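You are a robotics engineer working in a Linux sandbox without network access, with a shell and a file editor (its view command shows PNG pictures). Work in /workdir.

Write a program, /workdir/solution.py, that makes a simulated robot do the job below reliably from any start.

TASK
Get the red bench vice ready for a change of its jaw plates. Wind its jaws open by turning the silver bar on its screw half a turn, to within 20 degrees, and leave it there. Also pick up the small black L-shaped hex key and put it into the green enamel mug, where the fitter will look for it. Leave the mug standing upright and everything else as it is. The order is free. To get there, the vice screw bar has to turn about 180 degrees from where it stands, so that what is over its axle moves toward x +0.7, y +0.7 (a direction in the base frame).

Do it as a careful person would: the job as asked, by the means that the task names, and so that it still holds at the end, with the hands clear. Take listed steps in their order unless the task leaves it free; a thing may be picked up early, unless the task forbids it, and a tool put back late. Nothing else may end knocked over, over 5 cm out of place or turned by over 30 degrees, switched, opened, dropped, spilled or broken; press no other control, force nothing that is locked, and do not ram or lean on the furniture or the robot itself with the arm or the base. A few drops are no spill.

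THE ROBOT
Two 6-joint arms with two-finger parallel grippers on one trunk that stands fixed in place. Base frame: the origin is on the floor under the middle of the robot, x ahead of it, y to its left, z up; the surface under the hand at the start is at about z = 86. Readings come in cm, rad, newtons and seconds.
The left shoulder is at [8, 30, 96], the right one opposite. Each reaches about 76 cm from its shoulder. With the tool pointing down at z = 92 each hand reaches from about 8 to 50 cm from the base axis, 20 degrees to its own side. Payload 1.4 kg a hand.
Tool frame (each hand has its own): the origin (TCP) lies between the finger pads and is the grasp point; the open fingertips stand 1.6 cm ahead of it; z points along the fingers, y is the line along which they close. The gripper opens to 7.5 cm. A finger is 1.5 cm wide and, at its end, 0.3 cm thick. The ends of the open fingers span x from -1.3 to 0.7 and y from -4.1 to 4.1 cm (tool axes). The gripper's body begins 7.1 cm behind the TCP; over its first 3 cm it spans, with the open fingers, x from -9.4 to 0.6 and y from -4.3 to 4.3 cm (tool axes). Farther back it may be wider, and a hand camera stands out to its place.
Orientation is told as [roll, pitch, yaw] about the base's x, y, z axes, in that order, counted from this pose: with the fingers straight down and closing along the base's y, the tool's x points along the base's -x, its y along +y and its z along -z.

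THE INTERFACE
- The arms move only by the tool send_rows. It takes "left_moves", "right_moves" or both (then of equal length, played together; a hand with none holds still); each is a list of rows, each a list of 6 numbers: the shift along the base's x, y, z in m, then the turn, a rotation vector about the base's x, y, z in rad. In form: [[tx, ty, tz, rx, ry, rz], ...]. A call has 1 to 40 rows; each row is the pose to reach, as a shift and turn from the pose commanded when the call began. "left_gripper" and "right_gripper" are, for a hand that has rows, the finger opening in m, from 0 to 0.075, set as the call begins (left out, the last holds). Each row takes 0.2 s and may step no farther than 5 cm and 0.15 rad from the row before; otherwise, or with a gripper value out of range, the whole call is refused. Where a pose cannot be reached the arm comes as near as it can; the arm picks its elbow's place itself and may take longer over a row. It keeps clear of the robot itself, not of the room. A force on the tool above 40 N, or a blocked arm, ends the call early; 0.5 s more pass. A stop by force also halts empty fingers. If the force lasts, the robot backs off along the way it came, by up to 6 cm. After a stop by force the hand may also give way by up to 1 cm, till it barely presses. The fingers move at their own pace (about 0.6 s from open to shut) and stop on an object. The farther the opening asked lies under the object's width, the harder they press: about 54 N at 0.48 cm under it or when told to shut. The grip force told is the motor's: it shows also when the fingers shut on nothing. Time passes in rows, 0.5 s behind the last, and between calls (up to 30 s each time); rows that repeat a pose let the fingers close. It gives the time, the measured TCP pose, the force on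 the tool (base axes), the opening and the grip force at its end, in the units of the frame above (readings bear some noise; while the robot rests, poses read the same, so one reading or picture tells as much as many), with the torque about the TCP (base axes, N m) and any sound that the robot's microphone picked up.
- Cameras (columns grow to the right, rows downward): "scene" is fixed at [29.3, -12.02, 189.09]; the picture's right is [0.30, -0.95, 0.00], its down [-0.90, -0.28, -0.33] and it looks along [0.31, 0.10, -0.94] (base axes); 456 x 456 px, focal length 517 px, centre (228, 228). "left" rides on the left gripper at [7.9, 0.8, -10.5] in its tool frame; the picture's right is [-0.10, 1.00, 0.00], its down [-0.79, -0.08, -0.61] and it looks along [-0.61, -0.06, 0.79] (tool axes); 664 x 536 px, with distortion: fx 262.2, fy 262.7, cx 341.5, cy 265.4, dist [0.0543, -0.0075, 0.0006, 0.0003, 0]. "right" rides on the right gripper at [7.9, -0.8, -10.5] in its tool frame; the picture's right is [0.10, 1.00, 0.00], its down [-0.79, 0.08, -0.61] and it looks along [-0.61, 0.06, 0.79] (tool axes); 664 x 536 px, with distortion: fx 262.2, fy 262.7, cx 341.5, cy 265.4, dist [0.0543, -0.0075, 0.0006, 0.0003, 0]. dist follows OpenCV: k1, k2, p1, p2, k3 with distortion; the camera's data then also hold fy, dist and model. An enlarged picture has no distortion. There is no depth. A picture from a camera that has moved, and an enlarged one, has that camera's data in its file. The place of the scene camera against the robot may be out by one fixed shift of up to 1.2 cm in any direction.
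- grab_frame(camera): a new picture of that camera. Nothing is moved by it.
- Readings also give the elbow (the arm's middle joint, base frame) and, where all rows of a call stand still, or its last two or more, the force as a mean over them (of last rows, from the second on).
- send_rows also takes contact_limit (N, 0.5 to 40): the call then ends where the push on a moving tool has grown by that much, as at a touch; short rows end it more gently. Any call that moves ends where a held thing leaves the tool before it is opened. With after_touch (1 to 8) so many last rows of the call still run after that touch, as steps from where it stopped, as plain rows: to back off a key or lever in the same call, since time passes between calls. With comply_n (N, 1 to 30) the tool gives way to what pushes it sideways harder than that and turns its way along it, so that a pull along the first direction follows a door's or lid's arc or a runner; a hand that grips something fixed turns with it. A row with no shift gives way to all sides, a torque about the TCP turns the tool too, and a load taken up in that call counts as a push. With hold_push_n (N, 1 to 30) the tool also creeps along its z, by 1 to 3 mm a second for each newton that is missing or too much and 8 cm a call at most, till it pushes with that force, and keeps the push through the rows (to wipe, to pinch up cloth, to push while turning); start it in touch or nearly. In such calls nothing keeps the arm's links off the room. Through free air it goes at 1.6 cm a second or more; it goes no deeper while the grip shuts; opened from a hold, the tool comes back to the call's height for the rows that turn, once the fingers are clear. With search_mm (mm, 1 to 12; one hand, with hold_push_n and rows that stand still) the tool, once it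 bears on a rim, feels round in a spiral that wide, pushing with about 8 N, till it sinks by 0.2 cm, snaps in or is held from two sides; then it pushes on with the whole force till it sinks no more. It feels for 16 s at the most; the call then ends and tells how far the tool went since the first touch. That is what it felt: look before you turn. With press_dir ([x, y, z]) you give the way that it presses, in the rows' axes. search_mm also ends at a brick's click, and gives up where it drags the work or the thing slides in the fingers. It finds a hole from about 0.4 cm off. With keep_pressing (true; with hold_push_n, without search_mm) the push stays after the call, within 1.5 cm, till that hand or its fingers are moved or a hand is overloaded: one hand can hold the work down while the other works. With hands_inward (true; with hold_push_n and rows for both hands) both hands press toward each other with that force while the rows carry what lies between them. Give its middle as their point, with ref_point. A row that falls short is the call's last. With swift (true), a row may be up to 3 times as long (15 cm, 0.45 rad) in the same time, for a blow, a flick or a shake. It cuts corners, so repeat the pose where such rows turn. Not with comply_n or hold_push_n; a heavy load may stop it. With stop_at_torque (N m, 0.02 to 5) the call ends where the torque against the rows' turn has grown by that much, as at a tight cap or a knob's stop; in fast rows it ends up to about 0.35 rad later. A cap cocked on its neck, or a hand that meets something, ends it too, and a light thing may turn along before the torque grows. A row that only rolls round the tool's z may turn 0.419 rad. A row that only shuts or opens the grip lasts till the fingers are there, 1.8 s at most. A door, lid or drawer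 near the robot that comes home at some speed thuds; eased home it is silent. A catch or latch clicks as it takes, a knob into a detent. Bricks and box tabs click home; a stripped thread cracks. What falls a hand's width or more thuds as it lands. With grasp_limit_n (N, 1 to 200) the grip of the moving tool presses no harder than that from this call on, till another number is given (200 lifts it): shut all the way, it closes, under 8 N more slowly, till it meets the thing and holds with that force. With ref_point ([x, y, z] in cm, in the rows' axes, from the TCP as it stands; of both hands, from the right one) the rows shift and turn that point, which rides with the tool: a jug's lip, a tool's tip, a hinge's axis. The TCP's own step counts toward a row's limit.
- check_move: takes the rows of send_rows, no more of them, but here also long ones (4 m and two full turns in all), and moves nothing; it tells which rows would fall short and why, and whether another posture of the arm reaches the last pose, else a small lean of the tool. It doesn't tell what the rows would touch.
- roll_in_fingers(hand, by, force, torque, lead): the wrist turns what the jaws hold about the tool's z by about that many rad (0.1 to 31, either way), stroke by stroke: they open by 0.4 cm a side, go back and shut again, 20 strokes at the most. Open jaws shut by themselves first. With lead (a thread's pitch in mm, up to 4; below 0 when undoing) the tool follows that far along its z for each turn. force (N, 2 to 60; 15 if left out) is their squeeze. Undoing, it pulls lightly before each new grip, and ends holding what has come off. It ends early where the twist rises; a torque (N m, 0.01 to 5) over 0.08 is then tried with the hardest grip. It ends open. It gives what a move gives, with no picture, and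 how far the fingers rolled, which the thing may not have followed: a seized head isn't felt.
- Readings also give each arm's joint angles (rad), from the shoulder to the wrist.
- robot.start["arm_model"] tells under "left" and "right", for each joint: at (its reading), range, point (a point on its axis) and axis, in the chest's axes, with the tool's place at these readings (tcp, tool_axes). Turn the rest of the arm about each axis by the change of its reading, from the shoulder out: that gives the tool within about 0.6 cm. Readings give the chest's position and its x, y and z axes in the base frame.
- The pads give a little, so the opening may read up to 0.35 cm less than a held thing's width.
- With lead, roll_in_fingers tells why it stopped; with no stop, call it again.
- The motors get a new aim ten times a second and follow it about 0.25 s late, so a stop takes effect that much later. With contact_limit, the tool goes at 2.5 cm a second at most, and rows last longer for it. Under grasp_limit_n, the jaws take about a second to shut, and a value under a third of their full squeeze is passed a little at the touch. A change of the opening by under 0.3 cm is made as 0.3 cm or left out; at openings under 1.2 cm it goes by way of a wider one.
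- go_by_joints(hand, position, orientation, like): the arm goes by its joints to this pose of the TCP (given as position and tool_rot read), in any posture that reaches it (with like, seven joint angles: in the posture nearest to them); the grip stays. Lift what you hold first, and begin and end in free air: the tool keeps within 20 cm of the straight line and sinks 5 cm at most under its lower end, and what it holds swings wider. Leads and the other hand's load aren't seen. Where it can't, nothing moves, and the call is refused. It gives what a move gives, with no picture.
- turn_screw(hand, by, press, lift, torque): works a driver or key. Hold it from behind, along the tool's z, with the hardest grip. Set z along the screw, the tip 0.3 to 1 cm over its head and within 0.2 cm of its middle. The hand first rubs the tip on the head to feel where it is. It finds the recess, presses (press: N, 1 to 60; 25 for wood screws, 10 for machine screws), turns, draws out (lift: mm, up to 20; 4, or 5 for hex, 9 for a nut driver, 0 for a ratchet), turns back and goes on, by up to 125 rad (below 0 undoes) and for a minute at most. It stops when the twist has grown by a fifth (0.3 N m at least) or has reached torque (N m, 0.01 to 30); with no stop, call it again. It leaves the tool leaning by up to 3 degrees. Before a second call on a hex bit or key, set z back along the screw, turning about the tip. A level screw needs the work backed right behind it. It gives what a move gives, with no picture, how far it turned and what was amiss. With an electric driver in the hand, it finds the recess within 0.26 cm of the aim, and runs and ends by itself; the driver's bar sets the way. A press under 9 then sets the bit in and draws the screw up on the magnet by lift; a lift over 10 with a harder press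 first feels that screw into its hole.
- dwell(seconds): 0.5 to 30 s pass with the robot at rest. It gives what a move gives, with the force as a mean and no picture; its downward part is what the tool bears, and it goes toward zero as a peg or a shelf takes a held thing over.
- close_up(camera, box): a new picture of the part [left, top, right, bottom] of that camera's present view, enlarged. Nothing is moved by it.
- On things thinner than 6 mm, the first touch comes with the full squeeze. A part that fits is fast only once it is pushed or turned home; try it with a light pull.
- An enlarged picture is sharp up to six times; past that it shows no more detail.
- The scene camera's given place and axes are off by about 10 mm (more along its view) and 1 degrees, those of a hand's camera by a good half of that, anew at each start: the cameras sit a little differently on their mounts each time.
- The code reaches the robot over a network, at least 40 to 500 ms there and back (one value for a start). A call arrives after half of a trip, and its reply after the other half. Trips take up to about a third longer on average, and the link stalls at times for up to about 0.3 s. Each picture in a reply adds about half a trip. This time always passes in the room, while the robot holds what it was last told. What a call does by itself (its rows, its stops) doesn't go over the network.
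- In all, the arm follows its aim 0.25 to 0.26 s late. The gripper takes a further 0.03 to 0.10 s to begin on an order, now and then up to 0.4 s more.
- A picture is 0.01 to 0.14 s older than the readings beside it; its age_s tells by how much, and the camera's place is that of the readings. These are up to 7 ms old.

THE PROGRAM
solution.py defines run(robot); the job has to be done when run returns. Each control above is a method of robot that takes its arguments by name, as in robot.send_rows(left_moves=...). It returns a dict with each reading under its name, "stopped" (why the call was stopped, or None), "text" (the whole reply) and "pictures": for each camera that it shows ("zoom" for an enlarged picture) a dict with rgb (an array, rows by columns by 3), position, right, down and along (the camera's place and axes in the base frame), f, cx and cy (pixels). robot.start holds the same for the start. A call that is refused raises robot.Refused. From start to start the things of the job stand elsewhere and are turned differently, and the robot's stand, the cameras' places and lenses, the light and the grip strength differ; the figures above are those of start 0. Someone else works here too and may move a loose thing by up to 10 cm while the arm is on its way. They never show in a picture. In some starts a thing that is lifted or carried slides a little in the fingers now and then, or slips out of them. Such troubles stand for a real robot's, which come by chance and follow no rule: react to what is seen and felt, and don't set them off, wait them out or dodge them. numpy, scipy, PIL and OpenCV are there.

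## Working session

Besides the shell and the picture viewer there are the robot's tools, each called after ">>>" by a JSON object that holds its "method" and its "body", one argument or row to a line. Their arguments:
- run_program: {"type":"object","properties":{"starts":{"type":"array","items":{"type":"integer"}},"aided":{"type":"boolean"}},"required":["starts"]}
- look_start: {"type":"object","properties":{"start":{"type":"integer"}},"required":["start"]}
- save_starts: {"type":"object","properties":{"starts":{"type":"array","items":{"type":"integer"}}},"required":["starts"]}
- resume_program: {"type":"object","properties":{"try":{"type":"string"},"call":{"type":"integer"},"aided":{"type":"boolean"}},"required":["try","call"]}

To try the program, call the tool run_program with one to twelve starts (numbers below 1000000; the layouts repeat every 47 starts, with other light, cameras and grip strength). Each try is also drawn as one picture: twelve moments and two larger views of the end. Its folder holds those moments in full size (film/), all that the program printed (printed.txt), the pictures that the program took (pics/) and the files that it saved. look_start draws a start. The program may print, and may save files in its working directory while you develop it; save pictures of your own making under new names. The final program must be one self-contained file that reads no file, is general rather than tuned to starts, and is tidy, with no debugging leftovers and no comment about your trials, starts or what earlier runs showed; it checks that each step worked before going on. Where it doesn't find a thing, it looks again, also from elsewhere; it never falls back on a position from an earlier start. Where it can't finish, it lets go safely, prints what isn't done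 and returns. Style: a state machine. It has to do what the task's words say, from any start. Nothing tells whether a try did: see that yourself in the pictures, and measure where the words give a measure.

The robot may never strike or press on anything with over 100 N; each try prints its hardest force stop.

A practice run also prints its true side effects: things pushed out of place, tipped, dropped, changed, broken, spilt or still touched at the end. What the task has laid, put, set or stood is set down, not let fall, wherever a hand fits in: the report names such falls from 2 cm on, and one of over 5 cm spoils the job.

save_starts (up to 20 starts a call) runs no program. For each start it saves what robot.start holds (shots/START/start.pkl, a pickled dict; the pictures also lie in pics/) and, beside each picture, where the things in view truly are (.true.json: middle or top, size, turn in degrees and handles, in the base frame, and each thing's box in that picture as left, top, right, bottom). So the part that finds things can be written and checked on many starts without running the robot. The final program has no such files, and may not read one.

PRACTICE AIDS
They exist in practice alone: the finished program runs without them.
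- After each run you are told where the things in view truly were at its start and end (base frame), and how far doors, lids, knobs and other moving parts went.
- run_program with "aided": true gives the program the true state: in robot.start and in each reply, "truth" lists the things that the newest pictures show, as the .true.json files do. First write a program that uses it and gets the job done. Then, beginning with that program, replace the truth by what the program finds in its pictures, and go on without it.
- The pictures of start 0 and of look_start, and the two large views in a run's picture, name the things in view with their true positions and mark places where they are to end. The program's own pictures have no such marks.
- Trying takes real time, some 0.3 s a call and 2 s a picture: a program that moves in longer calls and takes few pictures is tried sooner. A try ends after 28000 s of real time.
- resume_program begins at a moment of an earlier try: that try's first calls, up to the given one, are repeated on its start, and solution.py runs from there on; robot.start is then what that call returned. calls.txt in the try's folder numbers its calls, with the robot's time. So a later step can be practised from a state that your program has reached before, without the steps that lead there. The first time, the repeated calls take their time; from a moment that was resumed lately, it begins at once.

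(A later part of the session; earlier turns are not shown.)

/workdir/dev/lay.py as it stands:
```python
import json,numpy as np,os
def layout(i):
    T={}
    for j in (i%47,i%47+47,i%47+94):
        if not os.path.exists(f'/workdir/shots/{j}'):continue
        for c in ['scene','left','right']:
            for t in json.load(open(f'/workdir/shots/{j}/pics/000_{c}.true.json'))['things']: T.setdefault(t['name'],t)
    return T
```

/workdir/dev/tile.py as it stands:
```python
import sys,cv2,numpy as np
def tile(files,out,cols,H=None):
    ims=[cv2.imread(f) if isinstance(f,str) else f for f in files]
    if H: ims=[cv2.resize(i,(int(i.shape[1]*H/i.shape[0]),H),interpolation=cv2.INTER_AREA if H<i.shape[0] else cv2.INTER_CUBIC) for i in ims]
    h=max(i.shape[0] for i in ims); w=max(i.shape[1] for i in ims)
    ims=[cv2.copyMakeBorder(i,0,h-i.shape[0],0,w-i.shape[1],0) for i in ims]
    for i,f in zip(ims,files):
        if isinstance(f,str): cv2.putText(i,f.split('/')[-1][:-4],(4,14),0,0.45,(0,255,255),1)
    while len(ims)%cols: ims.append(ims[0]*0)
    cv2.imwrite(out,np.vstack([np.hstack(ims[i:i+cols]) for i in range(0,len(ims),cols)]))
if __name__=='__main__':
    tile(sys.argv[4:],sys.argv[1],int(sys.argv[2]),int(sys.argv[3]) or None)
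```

```bash
cd /workdir; mkdir -p src; cat > src/a_head.py <<'E'
"""Winds the bench vice open by half a turn and puts the hex key into the enamel mug.

Lengths are in cm and angles in rad, in the robot's base frame unless a name says otherwise.
"""
from dataclasses import dataclass, field, replace

import cv2
import numpy as np
from scipy import ndimage
from scipy.spatial.transform import Rotation

rad = np.radians
UP = np.array([0.0, 0.0, 1.0])
HANDS = ("left", "right")


class Trouble(Exception):
    """A step did not work out."""


def unit(v):
    return v / np.linalg.norm(v, axis=-1, keepdims=True)


def turn(axis, angle):
    """Rotation matrices about the x (0), y (1) or z (2) axis."""
    angle = np.asarray(angle, float)
    i, j = (axis + 1) % 3, (axis + 2) % 3
    R = np.zeros(angle.shape + (3, 3))
    R[..., axis, axis] = 1
    R[..., i, i] = R[..., j, j] = np.cos(angle)
    R[..., j, i] = np.sin(angle)
    R[..., i, j] = -np.sin(angle)
    return R


def spin(vector):
    return Rotation.from_rotvec(vector).as_matrix()


def spin_of(R):
    return Rotation.from_matrix(R).as_rotvec()


def wrap(angle, period=2 * np.pi):
    return (angle + period / 2) % period - period / 2


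def grid(*axes):
    """All combinations of the given values, as one flat array for each axis."""
    return [a.ravel() for a in np.meshgrid(*axes, indexing="ij")]


@dataclass
class Pose:
    """A place and an orientation, or a stack of them."""
    p: np.ndarray
    R: np.ndarray

    def __matmul__(self, other):
        return Pose(self.p + (self.R @ other.p[..., None])[..., 0], self.R @ other.R)

    def __getitem__(self, index):
        return Pose(self.p[index], self.R[index])

    def inverse(self):
        R = np.swapaxes(self.R, -1, -2)
        return Pose(-(R @ self.p[..., None])[..., 0], R)

    def apply(self, points):
        return self.p[..., None, :] + points @ np.swapaxes(self.R, -1, -2)

    def local(self, points):
        return (points - self.p) @ self.R

    def shifted(self, by):
        return Pose(self.p + by, self.R)

    @property
    def yaw(self):
        return np.arctan2(self.R[1, 0], self.R[0, 0])


E
cat > src/b_kin.py <<'E'
# ------------------------------------------------------------------ the arms

ARM_AXIS = {"left": np.array([6.0, 30.0, 96.0]), "right": np.array([6.0, -30.0, 96.0])}
SHOULDER, UPPER_ARM, FOREARM, WRIST = 2.0, 26.4, (-6.0, 24.5), 7.4
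WRIST_TO_TCP = np.array([4.4, 0.0, 16.62])
JOINT_LOW = np.array([-2.58, -1.536, 0.035, -1.536, -1.536, -2.059])
JOINT_HIGH = np.array([2.58, 2.059, 3.054, 1.536, 1.536, 2.059])
PARKED = np.array([0.0, -0.2, 1.92, 1.36, 0.0, 0.0])
TIP_Z, TIP_HALF, TIP_THICK, FINGER_SLANT = 1.6, 0.6, 0.3, 0.87


def forward(hand, q):
    """The tool's pose and the shoulder, elbow and two wrist joints for the angles q."""
    R0 = turn(2, q[..., 0])
    R1 = R0 @ turn(1, q[..., 1])
    R2 = R1 @ turn(1, q[..., 2])
    R3 = R2 @ turn(1, q[..., 3])
    R = R3 @ turn(0, q[..., 4]) @ turn(2, q[..., 5])
    shoulder = ARM_AXIS[hand] + SHOULDER * R0[..., 0]
    elbow = shoulder + UPPER_ARM * R1[..., 2]
    pitch = elbow + FOREARM[0] * R2[..., 0] + FOREARM[1] * R2[..., 2]
    wrist = pitch + WRIST * R3[..., 2]
    return Pose(wrist + R @ WRIST_TO_TCP, R), (shoulder, elbow, pitch, wrist)


def inverse(hand, tool):
    """Joint angles for the tool's pose, and how far they stay from the limits (below 0: out of reach)."""
    wrist = tool.p - tool.R @ WRIST_TO_TCP - ARM_AXIS[hand]
    base = np.arctan2(wrist[..., 1], wrist[..., 0])
    M = turn(2, -base) @ tool.R
    pitch = np.arctan2(M[..., 0, 2], M[..., 2, 2]) % (2 * np.pi)
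    out = np.hypot(wrist[..., 0], wrist[..., 1]) - SHOULDER - WRIST * np.sin(pitch)
    up = wrist[..., 2] - WRIST * np.cos(pitch)
    fore, span = np.hypot(*FOREARM), np.hypot(out, up)
    bend = np.arccos(np.clip((span ** 2 - UPPER_ARM ** 2 - fore ** 2) / (2 * UPPER_ARM * fore), -1, 1))
    shoulder = np.arctan2(out, up) - np.arctan2(fore * np.sin(bend), UPPER_ARM + fore * np.cos(bend))
    elbow = bend - np.arctan2(*FOREARM)
    q = np.stack([base, shoulder, elbow, pitch - shoulder - elbow, -np.arcsin(np.clip(M[..., 1, 2], -1, 1)),
                  np.arctan2(M[..., 1, 0], M[..., 1, 1])], -1)
    slack = np.minimum(q - JOINT_LOW, JOINT_HIGH - q).min(-1)
    return q, np.minimum(slack, (UPPER_ARM + fore - span) / 8)


def finger_balls(opening):
    """Balls (x, y, z, radius) in the tool frame that fill the ends of the fingers."""
    profile = [(0.45, 1.45, 0.15), (-0.5, 1.45, 0.15), (0.45, 0.7, 0.2), (-1.1, 0.7, 0.2),
               (0.35, -0.3, 0.3), (-1.9, -0.3, 0.3), (0.25, -1.4, 0.4), (-2.7, -1.4, 0.4),
               (0.1, -2.8, 0.6), (-3.8, -2.8, 0.6)]
    return np.array([(x, side * (opening / 2 + r), z, r) for side in (-1, 1) for x, z, r in profile])


def hand_balls(hand, opening):
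    """Balls that fill the rest of the hand, with its camera."""
    balls = [(x, side * (opening / 2 + 1.1), -5.9, 1.2) for side in (-1, 1) for x in (-0.4, -4.4, -8.8)]
    balls += [(x, side * 2.9, -8.6, 1.7) for side in (-1, 1) for x in (-0.9, -4.4, -7.9)]
    balls += [(-4.4, 0, -12, 3.4), (-4.4, 0, -16.6, 4.2), (2.5, 0, -13, 0.9), (5.5, 0, -13, 0.9)]
    return np.array(balls + [(9.2, 0.9 if hand == "left" else -0.9, -12.3, 1.8)])


def arm_balls(hand, q, opening, fingers=True):
    """Centres and radii of balls that fill the arm at the joint angles q."""
    tool, (_, elbow, pitch, wrist) = forward(hand, q)
    balls = hand_balls(hand, opening)
    if fingers:
        balls = np.vstack([balls, finger_balls(opening)])
    links = np.stack([(pitch + wrist) / 2, pitch, 0.7 * pitch + 0.3 * elbow, 0.4 * pitch + 0.6 * elbow], -2)
    return np.concatenate([tool.apply(balls[:, :3]), links], -2), np.r_[balls[:, 3], 4.5, 4.5, 4.0, 4.0]


def split(start, goal, shift, angle):
    """Poses along the straight way to the goal, in steps of at most the given shift and angle."""
    rotation = spin_of(goal.R @ start.R.T)
    steps = int(max(np.linalg.norm(goal.p - start.p) / shift, np.linalg.norm(rotation) / angle)) + 1
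    return [Pose(start.p + (goal.p - start.p) * t, spin(rotation * t) @ start.R)
            for t in np.arange(1, steps + 1) / steps]


class Arm:
    """One arm: what it was told, what it reads, and its moves."""

    def __init__(self, robot, hand):
        self.robot, self.hand = robot, hand
        self.note(robot.start)
        self.told = self.pose

    def note(self, reply):
        R = Rotation.from_euler("xyz", reply[self.hand + "_tool_rot"]).as_matrix() @ np.diag([-1.0, 1.0, -1.0])
        self.pose = Pose(np.array(reply[self.hand + "_position"], float), R)
        self.opening = reply[self.hand + "_grip_width"]
        self.force = np.array(reply[self.hand + "_force"])
        self.reply = reply

    @property
    def q(self):
        return inverse(self.hand, self.pose)[0]

    def send(self, poses, opening=None, **options):
        """Commands the poses one after the other; False if the robot stopped on the way."""
        steps, last = [], self.told
        for pose in poses:
            steps += split(last, pose, 4.5, 0.14)
            last = pose
        if opening is not None:
            options[self.hand + "_gripper"] = opening / 100
        for first in range(0, len(steps), 40):
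            chunk = steps[first:first + 40]
            rows = [[*((s.p - self.told.p) / 100).tolist(), *spin_of(s.R @ self.told.R.T).tolist()] for s in chunk]
            reply = self.robot.send_rows(**{self.hand + "_moves": rows}, **options)
            self.note(reply)
            self.told = self.pose if reply["stopped"] else chunk[-1]
            if reply["stopped"]:
                return False
        return True

    def aim_for(self, goal):
        """The command that should bring the soft arm to the goal, given how far it trails now."""
        return Pose(goal.p + self.told.p - self.pose.p, self.told.R @ self.pose.R.T @ goal.R)

    def slide(self, goal, step=2.0, **options):
        """Moves the tool straight to the goal."""
        return self.send(split(self.told, self.aim_for(goal), step, 0.08), **options)

    def settle(self, goal, within=0.15, tries=4):
        """Corrects the command until the readings are at the goal."""
        for _ in range(tries):
            if np.linalg.norm(goal.p - self.pose.p) < within:
                break
            aim = self.aim_for(goal)
            self.send([Pose((aim.p * 0.8 + self.told.p * 0.2), aim.R)] * 2)

    def sweep(self, qs, **options):
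        """Follows a dense path of joint angles."""
        path = forward(self.hand, qs)[0]
        length = np.maximum(np.linalg.norm(np.diff(path.p, axis=0), axis=1) / 3.0,
                            np.linalg.norm(spin_of(path.R[1:] @ np.swapaxes(path.R[:-1], 1, 2)), axis=1) / 0.11)
        along = np.r_[0, np.cumsum(length + 1e-6)]
        marks = np.linspace(0, along[-1], int(along[-1]) + 2)[1:]
        rows = forward(self.hand, np.stack([np.interp(marks, along, column) for column in qs.T], -1))[0]
        return self.send([rows[i] for i in range(len(marks))], **options)

    def grip(self, opening, **options):
        self.send([self.told] * 4, opening, **options)


E
cat > src/c_world.py <<'E'
# ------------------------------------------------------------------ the things

BENCH_Z = 86.0
# The vice's frame: origin in the middle of the bar, x along the screw into the bench, z up.
BAR_HEIGHT, BAR_HALF, BAR_RADIUS, HUB_RADIUS = 4.6, 8.3, 0.5, 1.45
BENCH_EDGE = 6.1
VICE_BOXES = [((5.0, -7.2, 3.5), (10.3, 7.2, 7.4)), ((3.4, -4.0, -4.6), (11.4, 4.0, 7.4)),
              ((2.4, -4.0, -4.6), (11.4, 4.0, 5.0)), ((1.6, -4.0, -4.6), (19.3, 4.0, 2.7)),
              ((6.6, -8.6, -4.6), (19.3, 8.6, -2.6))]
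MUG_OUTER, MUG_INNER, MUG_HEIGHT, MUG_FLOOR, MUG_HANDLE = 4.35, 4.0, 8.0, 0.4, 7.5
DISC_RADIUS, DISC_HEIGHT = 2.8, 1.4
# The key's frame: origin in its corner, the long leg along -x, the short leg along +y.
KEY_LONG, KEY_SHORT, KEY_RADIUS, KEY_BEND = 9.2, 3.35, 0.27, 0.8
ROBOT_PLATE = ((-12.0, -38.0, 0.0), (13.0, 38.0, 92.5))


def box_distance(points, low, high):
    low, high = np.array(low), np.array(high)
    d = np.abs(points - (low + high) / 2) - (high - low) / 2
    return np.linalg.norm(np.maximum(d, 0), axis=-1) + np.minimum(d.max(-1), 0)


def post_distance(points, centre, radius, top, inner=None):
    """Distance to an upright cylinder, or to a tube if its inner radius is given."""
    r = np.linalg.norm(points[..., :2] - centre[:2], axis=-1)
    side = r - radius if inner is None else np.maximum(r - radius, inner - r)
    above = points[..., 2] - top
    return np.hypot(np.maximum(side, 0), np.maximum(above, 0)) + np.minimum(np.maximum(side, above), 0)


@dataclass
class World:
    """Where the things are believed to be."""
    vice: Pose = None
    mug: np.ndarray = None                        # the middle of its foot
    handle: float = None                          # the direction of the mug's handle
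    disc: np.ndarray = None                       # the middle of the top of the disc under the key
    key: Pose = None
    clutter: list = field(default_factory=list)   # (centre, radius, top) of other things
    other_arm: tuple = None

    def distance(self, points, bar=True, supports=True):
        """Distance from the points to the nearest thing; the supports are the bench and the disc."""
        d = [box_distance(points, *ROBOT_PLATE)]
        if self.vice is None:
            d.append(points[..., 2] - BENCH_Z - BAR_HEIGHT - 7.4)
        else:
            local = self.vice.local(points)
            d += [box_distance(local, *box) for box in VICE_BOXES]
            if bar:
                d.append(np.hypot(np.maximum(np.abs(local[..., 0]) - 1.0, 0),
                                  np.maximum(np.hypot(local[..., 1], local[..., 2]) - BAR_HALF, 0)))
            if supports:
                d.append(box_distance(local, (BENCH_EDGE, -200, -90), (90, 200, -BAR_HEIGHT)))
        if self.mug is not None:
            top = self.mug[2] + MUG_HEIGHT
            d.append(post_distance(points, self.mug, MUG_OUTER, top, MUG_INNER))
            if self.handle is None:
                d.append(post_distance(points, self.mug, MUG_HANDLE, top - 0.8, MUG_OUTER))
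            else:
                d.append(post_distance(points, self.mug + turn(2, self.handle)[:, 0] * 6.0, 1.6, top - 0.8))
        if self.disc is not None and supports:
            d.append(post_distance(points, self.disc, DISC_RADIUS, self.disc[2]))
        d += [post_distance(points, *thing) for thing in self.clutter]
        if self.other_arm is not None:
            d += [np.linalg.norm(points - c, axis=-1) - r - 2 for c, r in zip(*self.other_arm)]
        return np.min(d, axis=0)

    def clearance(self, hand, q, opening, fingers=True, **which):
        centres, radii = arm_balls(hand, q, opening, fingers)
        return (self.distance(centres, **which) - radii).min(-1)


def plan_transfer(world, hand, start, goal, opening, load=None):
    """A path of joint angles between two postures, arched up at the shoulder as far as needed."""
    t = np.linspace(0, 1, 41)[:, None]
    best, best_score = None, -np.inf
    for late in (0.0, 0.2):
        blend = np.clip((t - late) / (1 - 2 * late), 0, 1)
        arch = np.minimum(np.minimum(t, 1 - t) / (late or 0.3), 1)
        for lift in (0.0, 0.08, 0.16, 0.25, 0.35, 0.5, 0.7):
            qs = start + (goal - start) * blend
            qs[:, 1:2] = np.maximum(qs[:, 1:2] - lift * arch, JOINT_LOW[1] + 0.3)
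            room = world.clearance(hand, qs, opening)
            if load is not None:
                room = np.minimum(room, world.distance(forward(hand, qs)[0].apply(load)).min(-1))
            wanted = np.minimum(3.5, np.minimum(room[0] + 15 * t[:, 0], room[-1] + 15 * (1 - t[:, 0])))
            score = min((room - wanted).min(), 0) - lift - late
            if score > best_score:
                best, best_score, tightest = qs, score, room.min() - min(room[0], room[-1], 1.0)
    if tightest < -0.3:
        raise Trouble("no free way for the %s arm" % hand)
    return best


E
cat > src/d_barplan.py <<'E'
# ------------------------------------------------------------------ planning for the bar

PUSH_RADIUS, PUSH_DEPTH = 6.2, 2.0


def bar_direction(angle):
    """Where an arm of the bar points, in the vice's frame, after turning from the right as seen from the front."""
    angle = np.asarray(angle, float)
    return np.stack([0 * angle, -np.cos(angle), np.sin(angle)], -1)


def pushing_poses(vice, R, angles, gap=0.0, depth=PUSH_DEPTH):
    """Tool poses in which the shut fingers lie behind an arm of the bar that stands at the given angles.

    The lower edge of the fingers crosses the bar's plane at the given depth from the tips.
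    """
    along, ahead = bar_direction(angles) @ vice.R.T, bar_direction(np.asarray(angles) + np.pi / 2) @ vice.R.T
    normal = unit(np.cross(R[:, 2], along))
    half_width = 0.35 + 0.12 * PUSH_DEPTH
    offset = (BAR_RADIUS + half_width * np.abs(normal @ R[:, 1])) / np.abs((normal * ahead).sum(-1)) + gap
    edge = vice.p + PUSH_RADIUS * along - offset[..., None] * ahead
    p = edge - R @ np.array([TIP_HALF, 0, TIP_Z - depth])
    return Pose(p, np.broadcast_to(R, p.shape + (3,)))


def plan_push(world, hands, first, last):
    """The hand and the tool's orientation that suit a push between two angles best."""
    options = []
    angles = np.linspace(first, last, 7)
    for hand in hands:
        for yaw, pitch in zip(*grid(rad(np.arange(-40, 41, 10)), rad(np.arange(20, 51, 5)))):
            R = turn(2, world.vice.yaw + yaw) @ turn(1, np.pi / 2 + pitch)
            qs, slack = zip(*(inverse(hand, pushing_poses(world.vice, R, angles, 1.0, d)) for d in (PUSH_DEPTH, -5)))
            room = world.clearance(hand, np.vstack(qs), 0.0, fingers=False).min()
            if np.min(slack) > 0.1 and room > 1.5:
                folded = max(np.vstack(qs)[:, 2].max() - 2.5, 0)
                cost = abs(yaw) + abs(pitch - rad(25)) + 3 * max(0.3 - np.min(slack), 0) + folded
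                options.append((cost, hand, R))
    if not options:
        raise Trouble("the bar is out of reach")
    return min(options, key=lambda option: option[0])[1:]


E
cat > dev/aid.py <<'E'
import pickle
LOG=[]
def truth_world(T):
    T={t['name']:t for t in T};w=World()
    b=T['vice screw bar'];w.vice=Pose(np.array(b['centre']),turn(2,np.arctan2(-b['axis'][1],-b['axis'][0])))
    if 'mug' in T:
        w.mug=np.array(T['mug']['top'])-[0,0,.4];w.handle=rad(T['mug']['yaw'])
    if 'hardness sample' in T: w.disc=np.array(T['hardness sample']['centre'])+[0,0,.7]
    if 'hex key' in T:
        K=turn(2,rad(T['hex key']['yaw']));c=np.array(T['hex key']['centre']);c[2]=87.7
        w.key=Pose(c+K@[4.47,-1.33,0],K@turn(0,rad(-27)))
    w.clutter=[(w.vice.p+w.vice.R[:,0]*34.6,2,91)]
    return w
def snap(robot,arm,cam,box=None,tag=''):
    r=robot.grab_frame(camera=cam) if box is None else robot.close_up(camera=cam,box=[int(b) for b in box])
    pic=r['pictures'][cam if box is None else 'zoom']
    LOG.append(dict(tag=tag,cam=cam,pic=pic,truth=r.get('truth'),tool=(arm.pose.p,arm.pose.R),opening=arm.opening,hand=arm.hand))
    pickle.dump(LOG,open('log.pkl','wb'))
    return r
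def tr(r,n):
    return next((t for t in r.get('truth') or [] if t['name']==n),{})
def park(robot,arms):
    for a in arms.values():
        a.send([a.told.shifted(UP*10)]);a.sweep(np.linspace(a.q,PARKED,20))
np.set_printoptions(precision=2,suppress=True,linewidth=200)
E
cat > dev/ex2.py <<'E'
def run(robot):
    arms={h:Arm(robot,h) for h in HANDS};w=truth_world(robot.start['truth'])
    park(robot,arms)
    snap(robot,arms['left'],'scene',tag='parked')
    for first,last in((np.pi,np.pi+rad(80)),(rad(80),np.pi)):
        hand,R=plan_push(w,HANDS,first,last);a=arms[hand]
        print(hand,R[:,2])
        out=pushing_poses(w.vice,R,first,2.0,-5);inn=pushing_poses(w.vice,R,first,2.0)
        a.sweep(plan_transfer(w,hand,a.q,inverse(hand,out)[0],0),opening=0)
        a.settle(out);print('err',a.pose.p-out.p,a.told.p-a.pose.p)
        snap(robot,a,hand,tag='out')
        a.slide(inn);a.settle(inn);print('err',a.pose.p-inn.p,a.told.p-a.pose.p)
        snap(robot,a,hand,tag='in')
        for lo,hi in zip(np.linspace(first,last,4)[:-1],np.linspace(first,last,4)[1:]):
            P=pushing_poses(w.vice,R,np.linspace(lo,hi,6))
            ok=a.send([P[i] for i in range(6)])
            r=snap(robot,a,hand,tag='push')
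            print(np.degrees(hi).round(),ok,'err',w.vice.R.T@(a.pose.p-P.p[-1]),a.force,tr(r,'vice screw bar').get('now'))
        a.send([pushing_poses(w.vice,R,last,1.5),pushing_poses(w.vice,R,last,1.5,-5)])
        r=snap(robot,a,hand,tag='after');print(tr(r,'vice screw bar').get('now'))
E
cat src/[a-d]_*.py dev/aid.py dev/ex2.py > solution.py; python3 - <<'E'
import sys;sys.path.insert(0,'/workdir');sys.path.insert(0,'/workdir/dev')
from solution import *
from lay import layout
seen=set()
for i in range(47):
    w=truth_world(layout(i).values());k=tuple(w.vice.p)
    if k in seen:continue
    seen.add(k);o=[]
    for f,l in((np.pi,np.pi+rad(80)),(rad(80),np.pi)):
        h,R=plan_push(w,HANDS,f,l);o.append((h,round(np.degrees(wrap(np.arctan2(R[1,2],R[0,2])-w.vice.yaw))),round(np.degrees(np.arcsin(-R[2,2])))))
    print(i,w.vice.p[:2],o)
E
```

```text
Traceback (most recent call last):
  File "<stdin>", line 10, in <module>
  File "/workdir/solution.py", line 362, in plan_push
    raise Trouble("the bar is out of reach")
solution.Trouble: the bar is out of reach
```

>>> {"method": "run_program", "body": {
  "starts": [0,44],
  "aided": true
}}

```text
start 0: the program crashed; ended at 6 s after 5 calls; force stops 0; side effects: none; picture: runs/009_start0/film.png
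truly, at the start (base frame, cm): vice screw bar middle [68.6, 9.2, 90.6], turned to 0.0 degrees (shut 0.0, open 200.0); hex key middle [60.7, -12.5, 87.0], turned -51.0 degrees; mug top [77.1, -24.7, 86.4], turned 30.0 degrees; shop rag middle [61.9, -36.4, 86.3], its own corners [[52.0, -38.5, 86.1], [52.5, -38.9, 86.3], [52.6, -38.6, 86.4], [52.6, -38.0, 86.6]], 27% lying open; hardness sample middle [60.6, -12.5, 86.7], turned -45.0 degrees; drills drawer middle [72.0, -22.5, 73.1], slid to 0.0 (shut 0.0, open 41.6); enamel mug middle [78.4, -24.0, 90.0], turned 30.0 degrees; vice jaw middle [73.9, 3.9, 93.0], slid to 0.0 (shut 0.0, open 8.0); clamps drawer middle [26.0, -68.4, 73.1], slid to 0.0 (shut 0.0, open 41.6)
truly, at the end (base frame, cm): vice screw bar middle [68.6, 9.2, 90.6], turned to 0.0 degrees (shut 0.0, open 200.0); hex key middle [60.7, -12.5, 87.0], turned -51.0 degrees; mug top [77.1, -24.7, 86.4], turned 30.0 degrees; swarf-coated parallel middle [27.2, -52.7, 87.2], turned -139.0 degrees; swarf-coated parallel middle [32.2, -57.6, 87.2], turned -131.0 degrees; shop rag middle [61.9, -36.4, 86.3], its own corners [[52.0, -38.5, 86.1], [52.5, -38.9, 86.3], [52.6, -38.6, 86.4], [52.6, -38.0, 86.6]], 27% lying open; hardness sample middle [60.6, -12.5, 86.7], turned -45.0 degrees
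truly, parts that move: vice screw bar turns from 0 (shut) to 200 (open) degrees: 0 at the start, 0 to 0 on the way, 0 at the end; drills drawer slides from 0 (shut) to 416 (open) mm: 0 at the start, 0 to 0 on the way, 0 at the end; vice jaw slides from 0 (shut) to 80 (open) mm: 0 at the start, 0 to 0 on the way, 0 at the end; clamps drawer slides from 0 (shut) to 416 (open) mm: 0 at the start, 0 to 0 on the way, 0 at the end
Traceback (most recent call last):
  File "solution.py", line 396, in run
    hand,R=plan_push(w,HANDS,first,last);a=arms[hand]
           ~~~~~~~~~^^^^^^^^^^^^^^^^^^^^
  File "solution.py", line 362, in plan_push
    raise Trouble("the bar is out of reach")
<run_path>.Trouble: the bar is out of reach

start 44: the program crashed; ended at 6 s after 5 calls; force stops 0; side effects: none; picture: runs/009_start44/film.png
truly, at the start (base frame, cm): vice screw bar middle [50.0, -13.0, 90.6], turned to 0.0 degrees (shut 0.0, open 200.0); hex key middle [65.0, 4.0, 87.0], turned 84.0 degrees; mug top [53.9, 30.7, 86.4], turned 21.0 degrees; hardened punch middle [44.1, 30.0, 88.5], turned 90.0 degrees; enamel mug middle [55.3, 31.2, 90.0], turned 21.0 degrees; vice jaw middle [50.0, -5.5, 93.0], slid to 0.0 (shut 0.0, open 8.0); hardness sample middle [65.1, 4.0, 86.7], turned 90.0 degrees; drills drawer middle [70.0, 11.8, 73.1], slid to 0.0 (shut 0.0, open 41.6)
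truly, at the end (base frame, cm): vice screw bar middle [50.0, -13.0, 90.6], turned to 0.0 degrees (shut 0.0, open 200.0); hex key middle [65.0, 4.0, 87.0], turned 84.0 degrees; mug top [53.9, 30.7, 86.4], turned 21.0 degrees; hardened punch middle [44.1, 30.0, 88.5], turned 90.0 degrees; enamel mug middle [55.3, 31.2, 90.0], turned 21.0 degrees; vice jaw middle [50.0, -5.5, 93.0], slid to 0.0 (shut 0.0, open 8.0)
truly, parts that move: vice screw bar turns from 0 (shut) to 200 (open) degrees: 0 at the start, 0 to 0 on the way, 0 at the end; vice jaw slides from 0 (shut) to 80 (open) mm: 0 at the start, 0 to 0 on the way, 0 at the end; drills drawer slides from 0 (shut) to 416 (open) mm: 0 at the start, 0 to 0 on the way, 0 at the end
Traceback (most recent call last):
  File "solution.py", line 396, in run
    hand,R=plan_push(w,HANDS,first,last);a=arms[hand]
           ~~~~~~~~~^^^^^^^^^^^^^^^^^^^^
  File "solution.py", line 362, in plan_push
    raise Trouble("the bar is out of reach")
<run_path>.Trouble: the bar is out of reach
```

```bash
cd /workdir; cat > src/d_barplan.py <<'E'
# ------------------------------------------------------------------ planning for the bar

PUSH_RADIUS, PUSH_DEPTH, STAND_OFF = 6.2, 1.8, -5.0


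def bar_direction(angle):
    """Where an arm of the bar points in the vice's frame: 0 is right as seen from the front, opening counts up."""
    angle = np.asarray(angle, float)
    return np.stack([0 * angle, -np.cos(angle), np.sin(angle)], -1)


def pushing_poses(vice, R, angles, gap=0.0, depth=PUSH_DEPTH):
    """Tool poses in which the straight edge of the shut fingers trails an arm of the bar by the gap.

    The fingertips reach through the plane in which the bar turns by the depth.
    """
    along, ahead = bar_direction(angles) @ vice.R.T, bar_direction(np.asarray(angles) + np.pi / 2) @ vice.R.T
    normal = unit(np.cross(R[:, 2], along))
    offset = (BAR_RADIUS + 0.55 * np.abs(normal @ R[:, 1])) / np.abs((normal * ahead).sum(-1)) + gap
    edge = vice.p + PUSH_RADIUS * along - offset[..., None] * ahead
    p = edge - R @ np.array([TIP_HALF, 0, TIP_Z - depth / (R[:, 2] @ vice.R[:, 0])])
    return Pose(p, np.broadcast_to(R, p.shape + (3,)))


def plan_push(world, hands, first, last):
    """The hand and the tool's orientation that suit a push between two angles best."""
    angles = np.linspace(first, last, 7)
    lead = world.vice.R @ bar_direction((first + last) / 2 + np.sign(last - first) * np.pi / 2)
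    options = []
    for yaw, pitch in zip(*grid(rad(np.arange(-40, 41, 10)), rad(np.arange(0, 41, 10)))):
        z = (turn(2, world.vice.yaw + yaw) @ turn(1, pitch))[:, 0]
        y = unit(np.cross(z, lead))
        R = np.stack([np.cross(y, z), y, z], -1)
        for hand in hands:
            q, slack = inverse(hand, pushing_poses(world.vice, R, angles))
            q_out, slack_out = inverse(hand, pushing_poses(world.vice, R, angles[[0, -1]], 2.0, STAND_OFF))
            slack = min(slack.min(), slack_out.min())
            centres, radii = arm_balls(hand, q, 0.0, fingers=False)
            local = world.vice.local(centres)
            off_bar = np.linalg.norm(np.cross(local, bar_direction(angles)[:, None]), axis=-1) - radii - HUB_RADIUS
            room = min(off_bar.min(), world.clearance(hand, np.vstack([q, q_out]), 0.0, bar=False).min() + 1.0)
            if slack > 0.05 and room > 1.0:
                folded = max(q_out[:, 2].max() - 2.4, 0)
                cost = abs(yaw) + abs(pitch - rad(15)) + 3 * max(0.3 - slack, 0) + folded + 0.3 * max(2 - room, 0)
                options.append((cost, hand, R))
    if not options:
        raise Trouble("the bar is out of reach")
    return min(options, key=lambda option: option[0])[1:]


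E
cat src/[a-d]_*.py dev/aid.py dev/ex2.py > solution.py; python3 - <<'E'
import sys;sys.path.insert(0,'/workdir');sys.path.insert(0,'/workdir/dev')
from solution import *
from lay import layout
seen=set()
for i in range(47):
    w=truth_world(layout(i).values());k=tuple(w.vice.p)
    if k in seen:continue
    seen.add(k);o=[]
    for f,l in((np.pi,np.pi+rad(80)),(rad(80),np.pi)):
        try:
            h,R=plan_push(w,HANDS,f,l);o.append((h,round(np.degrees(wrap(np.arctan2(R[1,2],R[0,2])-w.vice.yaw))),round(np.degrees(np.arcsin(-R[2,2])))))
        except Trouble:o.append(None)
    print(i,w.vice.p[:2],o)
E
```

```text
0 [68.6  9.2] [('left', 0, 10), ('left', 0, 10)]
1 [ 50. -13.] [None, ('right', -10, 20)]
2 [ 43.8 -15.5] [('left', 0, 10), ('left', 0, 10)]
3 [52.  5.] [('right', 0, 10), ('left', 0, 10)]
5 [47.4  4.9] [('right', 10, 20), ('right', 0, 20)]
6 [52. 15.] [('right', 20, 10), ('right', 0, 10)]
7 [61.5  2.1] [('left', 0, 10), ('left', 0, 10)]
8 [ 47.4 -19.1] [('left', 0, 10), ('left', 0, 10)]
12 [42. 15.] [('right', 10, 20), ('right', 0, 10)]
15 [47. 10.] [('right', 0, 10), ('right', 0, 10)]
23 [47. 15.] [('right', 10, 10), ('right', 0, 10)]
24 [42. 20.] [('right', 20, 10), ('right', 0, 10)]
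25 [ 40.3 -19.1] [('left', 0, 10), ('left', 0, 10)]
26 [47.4 -2.1] [('right', 0, 30), ('right', 0, 20)]
28 [42. 10.] [('right', 0, 10), ('right', 0, 10)]
34 [47. 20.] [('right', 30, 10), ('right', 0, 10)]
38 [ 36.8 -22.6] [('left', 0, 10), ('left', 0, 10)]
40 [37. 15.] [('right', 10, 20), ('right', 10, 10)]
```

```bash
cd /workdir; python3 - <<'E'
import sys;sys.path.insert(0,'/workdir');sys.path.insert(0,'/workdir/dev')
from solution import *
from lay import layout
for i,hand in((1,'right'),(34,'left')):
  world=truth_world(layout(i).values());first,last=np.pi,np.pi+rad(70)
  angles = np.linspace(first, last, 7)
  for la in (35,15):
    lead = world.vice.R @ bar_direction(first+rad(la) + np.pi / 2)
    for yaw,pitch in((0,20),(-20,20),(-30,10),(-40,10),(-20,30)):
        z = (turn(2, world.vice.yaw + rad(yaw)) @ turn(1, rad(pitch)))[:, 0]
        y = unit(np.cross(z, lead))
        R = np.stack([np.cross(y, z), y, z], -1)
        q, slack = inverse(hand, pushing_poses(world.vice, R, angles))
        q_out, slack_out = inverse(hand, pushing_poses(world.vice, R, angles[[0, -1]], 2.0, STAND_OFF))
        centres, radii = arm_balls(hand, q, 0.0, fingers=False)
        local = world.vice.local(centres)
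        off_bar = np.linalg.norm(np.cross(local, bar_direction(angles)[:, None]), axis=-1) - radii - HUB_RADIUS
        print(i,la,yaw,pitch,slack.min().round(2),slack_out.min().round(2),off_bar.min().round(1),world.clearance(hand, np.vstack([q, q_out]), 0.0, bar=False).min().round(1),q_out[0])
E
```

```text
1 35 0 20 0.08 -0.46 2.4 -0.1 [-0.11  0.43  1.68  1.31 -1.21 -2.52]
1 35 -20 20 0.57 0.41 2.5 -0.3 [-0.06 -0.05  2.32  0.21 -1.12 -1.52]
1 35 -30 10 0.31 0.32 1.6 -0.6 [-0.06 -0.1   2.7  -0.65 -1.08 -0.92]
1 35 -40 10 0.2 0.16 0.8 -0.6 [ 0.02 -0.24  2.84 -0.76 -0.83 -0.73]
1 35 -20 30 0.65 0.4 2.3 -0.4 [ 0.   -0.07  2.17  0.51 -0.95 -1.66]
1 15 0 20 0.32 -0.06 2.3 -0.1 [-0.1   0.48  1.59  1.33 -1.21 -2.12]
1 15 -20 20 0.55 0.41 2.5 -0.4 [-0.07  0.01  2.24  0.25 -1.13 -1.15]
1 15 -30 10 0.38 0.38 1.8 -0.6 [-0.09 -0.06  2.63 -0.6  -1.1  -0.59]
1 15 -40 10 0.26 0.21 1.0 -0.6 [-0.02 -0.21  2.79 -0.74 -0.87 -0.42]
1 15 -20 30 0.7 0.58 2.2 -0.5 [-0.   -0.    2.07  0.54 -0.95 -1.24]
34 35 0 20 0.4 0.14 2.4 -0.1 [-0.04 -0.42  2.74 -0.4  -0.04 -0.65]
34 35 -20 20 0.47 0.25 2.5 -0.3 [ 0.27 -0.28  2.63 -0.36  0.58 -0.41]
34 35 -30 10 0.17 0.23 1.6 -0.6 [ 0.42 -0.06  2.7  -0.77  0.92 -0.34]
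34 35 -40 10 0.3 0.37 0.8 -0.6 [ 0.5   0.03  2.53 -0.54  1.16 -0.12]
34 35 -20 30 0.59 0.42 2.3 -0.4 [ 0.24 -0.27  2.42  0.03  0.5  -0.4 ]
34 15 0 20 0.42 0.18 2.3 -0.1 [-0.12 -0.41  2.71 -0.37 -0.11 -0.32]
34 15 -20 20 0.46 0.23 2.5 -0.4 [ 0.21 -0.33  2.64 -0.34  0.52 -0.06]
34 15 -30 10 0.17 0.22 1.8 -0.6 [ 0.38 -0.13  2.73 -0.76  0.88 -0.02]
34 15 -40 10 0.29 0.36 1.0 -0.6 [ 0.48 -0.03  2.58 -0.55  1.14  0.18]
34 15 -20 30 0.59 0.42 2.2 -0.5 [ 0.16 -0.31  2.42  0.04  0.44 -0.02]
```

```bash
cd /workdir; sed -i 's/PUSH_RADIUS, PUSH_DEPTH, STAND_OFF = 6.2, 1.8, -5.0/PUSH_RADIUS, PUSH_DEPTH, STAND_OFF = 6.4, 1.5, -5.0/; s/bar=False).min() + 1.0)/bar=False).min() + 1.5)/' src/d_barplan.py; sed -i 's/rad(80)/rad(75)/g' dev/ex2.py; cat src/[a-d]_*.py dev/aid.py dev/ex2.py > solution.py; python3 - <<'E'
import sys;sys.path.insert(0,'/workdir');sys.path.insert(0,'/workdir/dev')
from solution import *
from lay import layout
for i in (0,1,34,40):
    w=truth_world(layout(i).values());o=[]
    for f,l in((np.pi,np.pi+rad(75)),(rad(75),np.pi)):
            h,R=plan_push(w,HANDS,f,l);o.append((h,round(np.degrees(wrap(np.arctan2(R[1,2],R[0,2])-w.vice.yaw))),round(np.degrees(np.arcsin(-R[2,2])))))
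    print(i,w.vice.p[:2],o)
E
```

```text
0 [68.6  9.2] [('left', 0, 10), ('left', 0, 10)]
1 [ 50. -13.] [('right', -20, 20), ('right', -10, 20)]
34 [47. 20.] [('left', 0, 30), ('right', 0, 10)]
40 [37. 15.] [('right', 10, 20), ('right', 10, 10)]
```

>>> {"method": "run_program", "body": {
  "starts": [0,44],
  "aided": true
}}

```text
start 0: the program ran to its end; ended at 42 s after 41 calls; force stops 0; side effects: none; picture: runs/010_start0/film.png
truly, at the start (base frame, cm): vice screw bar middle [68.6, 9.2, 90.6], turned to 0.0 degrees (shut 0.0, open 200.0); hex key middle [60.7, -12.5, 87.0], turned -51.0 degrees; mug top [77.1, -24.7, 86.4], turned 30.0 degrees; shop rag middle [61.9, -36.4, 86.3], its own corners [[52.0, -38.5, 86.1], [52.5, -38.9, 86.3], [52.6, -38.6, 86.4], [52.6, -38.0, 86.6]], 27% lying open; hardness sample middle [60.6, -12.5, 86.7], turned -45.0 degrees; drills drawer middle [72.0, -22.5, 73.1], slid to 0.0 (shut 0.0, open 41.6); enamel mug middle [78.4, -24.0, 90.0], turned 30.0 degrees; vice jaw middle [73.9, 3.9, 93.0], slid to 0.0 (shut 0.0, open 8.0); clamps drawer middle [26.0, -68.4, 73.1], slid to 0.0 (shut 0.0, open 41.6)
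truly, at the end (base frame, cm): vice screw bar middle [68.5, 9.3, 90.6], turned to 54.6 degrees (shut 0.0, open 200.0); hex key middle [60.7, -12.5, 87.0], turned -51.0 degrees; mug top [77.1, -24.7, 86.4], turned 30.0 degrees; vice jaw middle [73.8, 4.0, 93.0], slid to 0.09 (shut 0.0, open 8.0); swarf-coated parallel middle [27.2, -52.7, 87.2], turned -139.0 degrees; swarf-coated parallel middle [32.2, -57.6, 87.2], turned -131.0 degrees; hardness sample middle [60.6, -12.5, 86.7], turned -45.0 degrees; shop rag middle [61.9, -36.4, 86.3], its own corners [[52.0, -38.5, 86.1], [52.5, -38.9, 86.3], [52.6, -38.6, 86.4], [52.6, -38.0, 86.6]], 27% lying open; hardened punch middle [93.8, -16.1, 88.5], turned -45.0 degrees; enamel mug middle [78.4, -24.0, 90.0], turned 30.0 degrees
truly, parts that move: vice screw bar turns from 0 (shut) to 200 (open) degrees: 0 at the start, 0 to 54.6 on the way, 54.6 at the end; drills drawer slides from 0 (shut) to 416 (open) mm: 0 at the start, 0 to 0 on the way, 0 at the end; vice jaw slides from 0 (shut) to 80 (open) mm: 0 at the start, 0 to 0.9 on the way, 0.9 at the end; clamps drawer slides from 0 (shut) to 416 (open) mm: 0 at the start, 0 to 0 on the way, 0 at the end
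left [ 0.7  -0.7  -0.17]
err [0.03 0.04 0.1 ] [-0.11  0.22 -0.98]
err [0.01 0.06 0.13] [ 0.   -0.15 -0.78]
205.0 True err [0.13 0.51 2.43] [2.9 0.4 2.3] 0.9
230.0 True err [0.09 1.62 2.77] [4.4 2.2 2.4] 18.4
255.0 True err [-0.01  1.89  1.24] [ 8.6  0.6 -0.2] 51.6
53.8
left [ 0.7  -0.7  -0.17]
err [-0.02 -0.01 -0.12] [-0.15 -0.18  0.93]
err [ 0.13 -0.22  0.76] [-0.12  0.41 -3.13]
110.0 True err [-0.01 -0.21  0.32] [-7.6  1.4  0. ] 54.6
145.0 True err [ 0.12 -0.25  0.43] [-10.8   1.    0.6] 54.6
180.0 True err [ 0.01 -0.34  0.23] [-6.5  0.8  1.1] 54.6
54.6

start 44: the program ran to its end; ended at 44 s after 37 calls; force stops 0; side effects: none; picture: runs/010_start44/film.png
truly, at the start (base frame, cm): vice screw bar middle [50.0, -13.0, 90.6], turned to 0.0 degrees (shut 0.0, open 200.0); hex key middle [65.0, 4.0, 87.0], turned 84.0 degrees; mug top [53.9, 30.7, 86.4], turned 21.0 degrees; hardened punch middle [44.1, 30.0, 88.5], turned 90.0 degrees; enamel mug middle [55.3, 31.2, 90.0], turned 21.0 degrees; vice jaw middle [50.0, -5.5, 93.0], slid to 0.0 (shut 0.0, open 8.0); hardness sample middle [65.1, 4.0, 86.7], turned 90.0 degrees; drills drawer middle [70.0, 11.8, 73.1], slid to 0.0 (shut 0.0, open 41.6)
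truly, at the end (base frame, cm): vice screw bar middle [50.0, -13.3, 90.6], turned to 167.6 degrees (shut 0.0, open 200.0); hex key middle [65.0, 4.0, 87.0], turned 84.0 degrees; mug top [53.9, 30.7, 86.4], turned 21.0 degrees; vice jaw middle [50.0, -5.8, 93.0], slid to 0.28 (shut 0.0, open 8.0); hardened punch middle [44.1, 30.0, 88.5], turned 90.0 degrees; enamel mug middle [55.3, 31.2, 90.0], turned 21.0 degrees; hardness sample middle [65.1, 4.0, 86.7], turned 90.0 degrees
truly, parts that move: vice screw bar turns from 0 (shut) to 200 (open) degrees: 0 at the start, 0 to 167.6 on the way, 167.6 at the end; vice jaw slides from 0 (shut) to 80 (open) mm: 0 at the start, 0 to 2.8 on the way, 2.8 at the end; drills drawer slides from 0 (shut) to 416 (open) mm: 0 at the start, 0 to 0 on the way, 0 at the end
right [ 0.32  0.88 -0.34]
err [-0.    0.03 -0.1 ] [-0.1  -0.04 -0.22]
err [ 0.01 -0.03 -0.15] [-0.02  0.12 -0.36]
205.0 True err [ 0.14 -0.33  0.97] [-0.2  0.   4.2] 10.2
230.0 True err [0.26 0.11 0.53] [-2.4  0.2  1.3] 35.2
255.0 True err [0.37 0.55 0.28] [-5.6 -0.2  3.6] 58.6
58.6
right [ 0.16  0.93 -0.34]
err [0.03 0.08 0.01] [ 0.08 -0.12 -0.22]
err [-0.   -0.18 -0.29] [-0.4   0.44  1.65]
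110.0 True err [-0.36 -1.01 -0.24] [10.  -2.6  0. ] 104.4
145.0 True err [-0.38 -1.01  0.12] [ 2.8 -2.  -0.2] 137.9
180.0 True err [-0.35 -0.98  0.94] [ 3.3 -2.9  3.9] 166.5
167.6
```

```bash
cd /workdir; A=runs/010_start0/pics; B=runs/010_start44/pics; a=($(ls $A/*left.png)); b=($(ls $B/*right.png)); python3 dev/tile.py dev/t.png 4 400 ${a[1]} ${a[2]} ${a[5]} ${a[8]} ${b[1]} ${b[2]} ${b[7]} ${b[12]}
```

```text
(no output)
```

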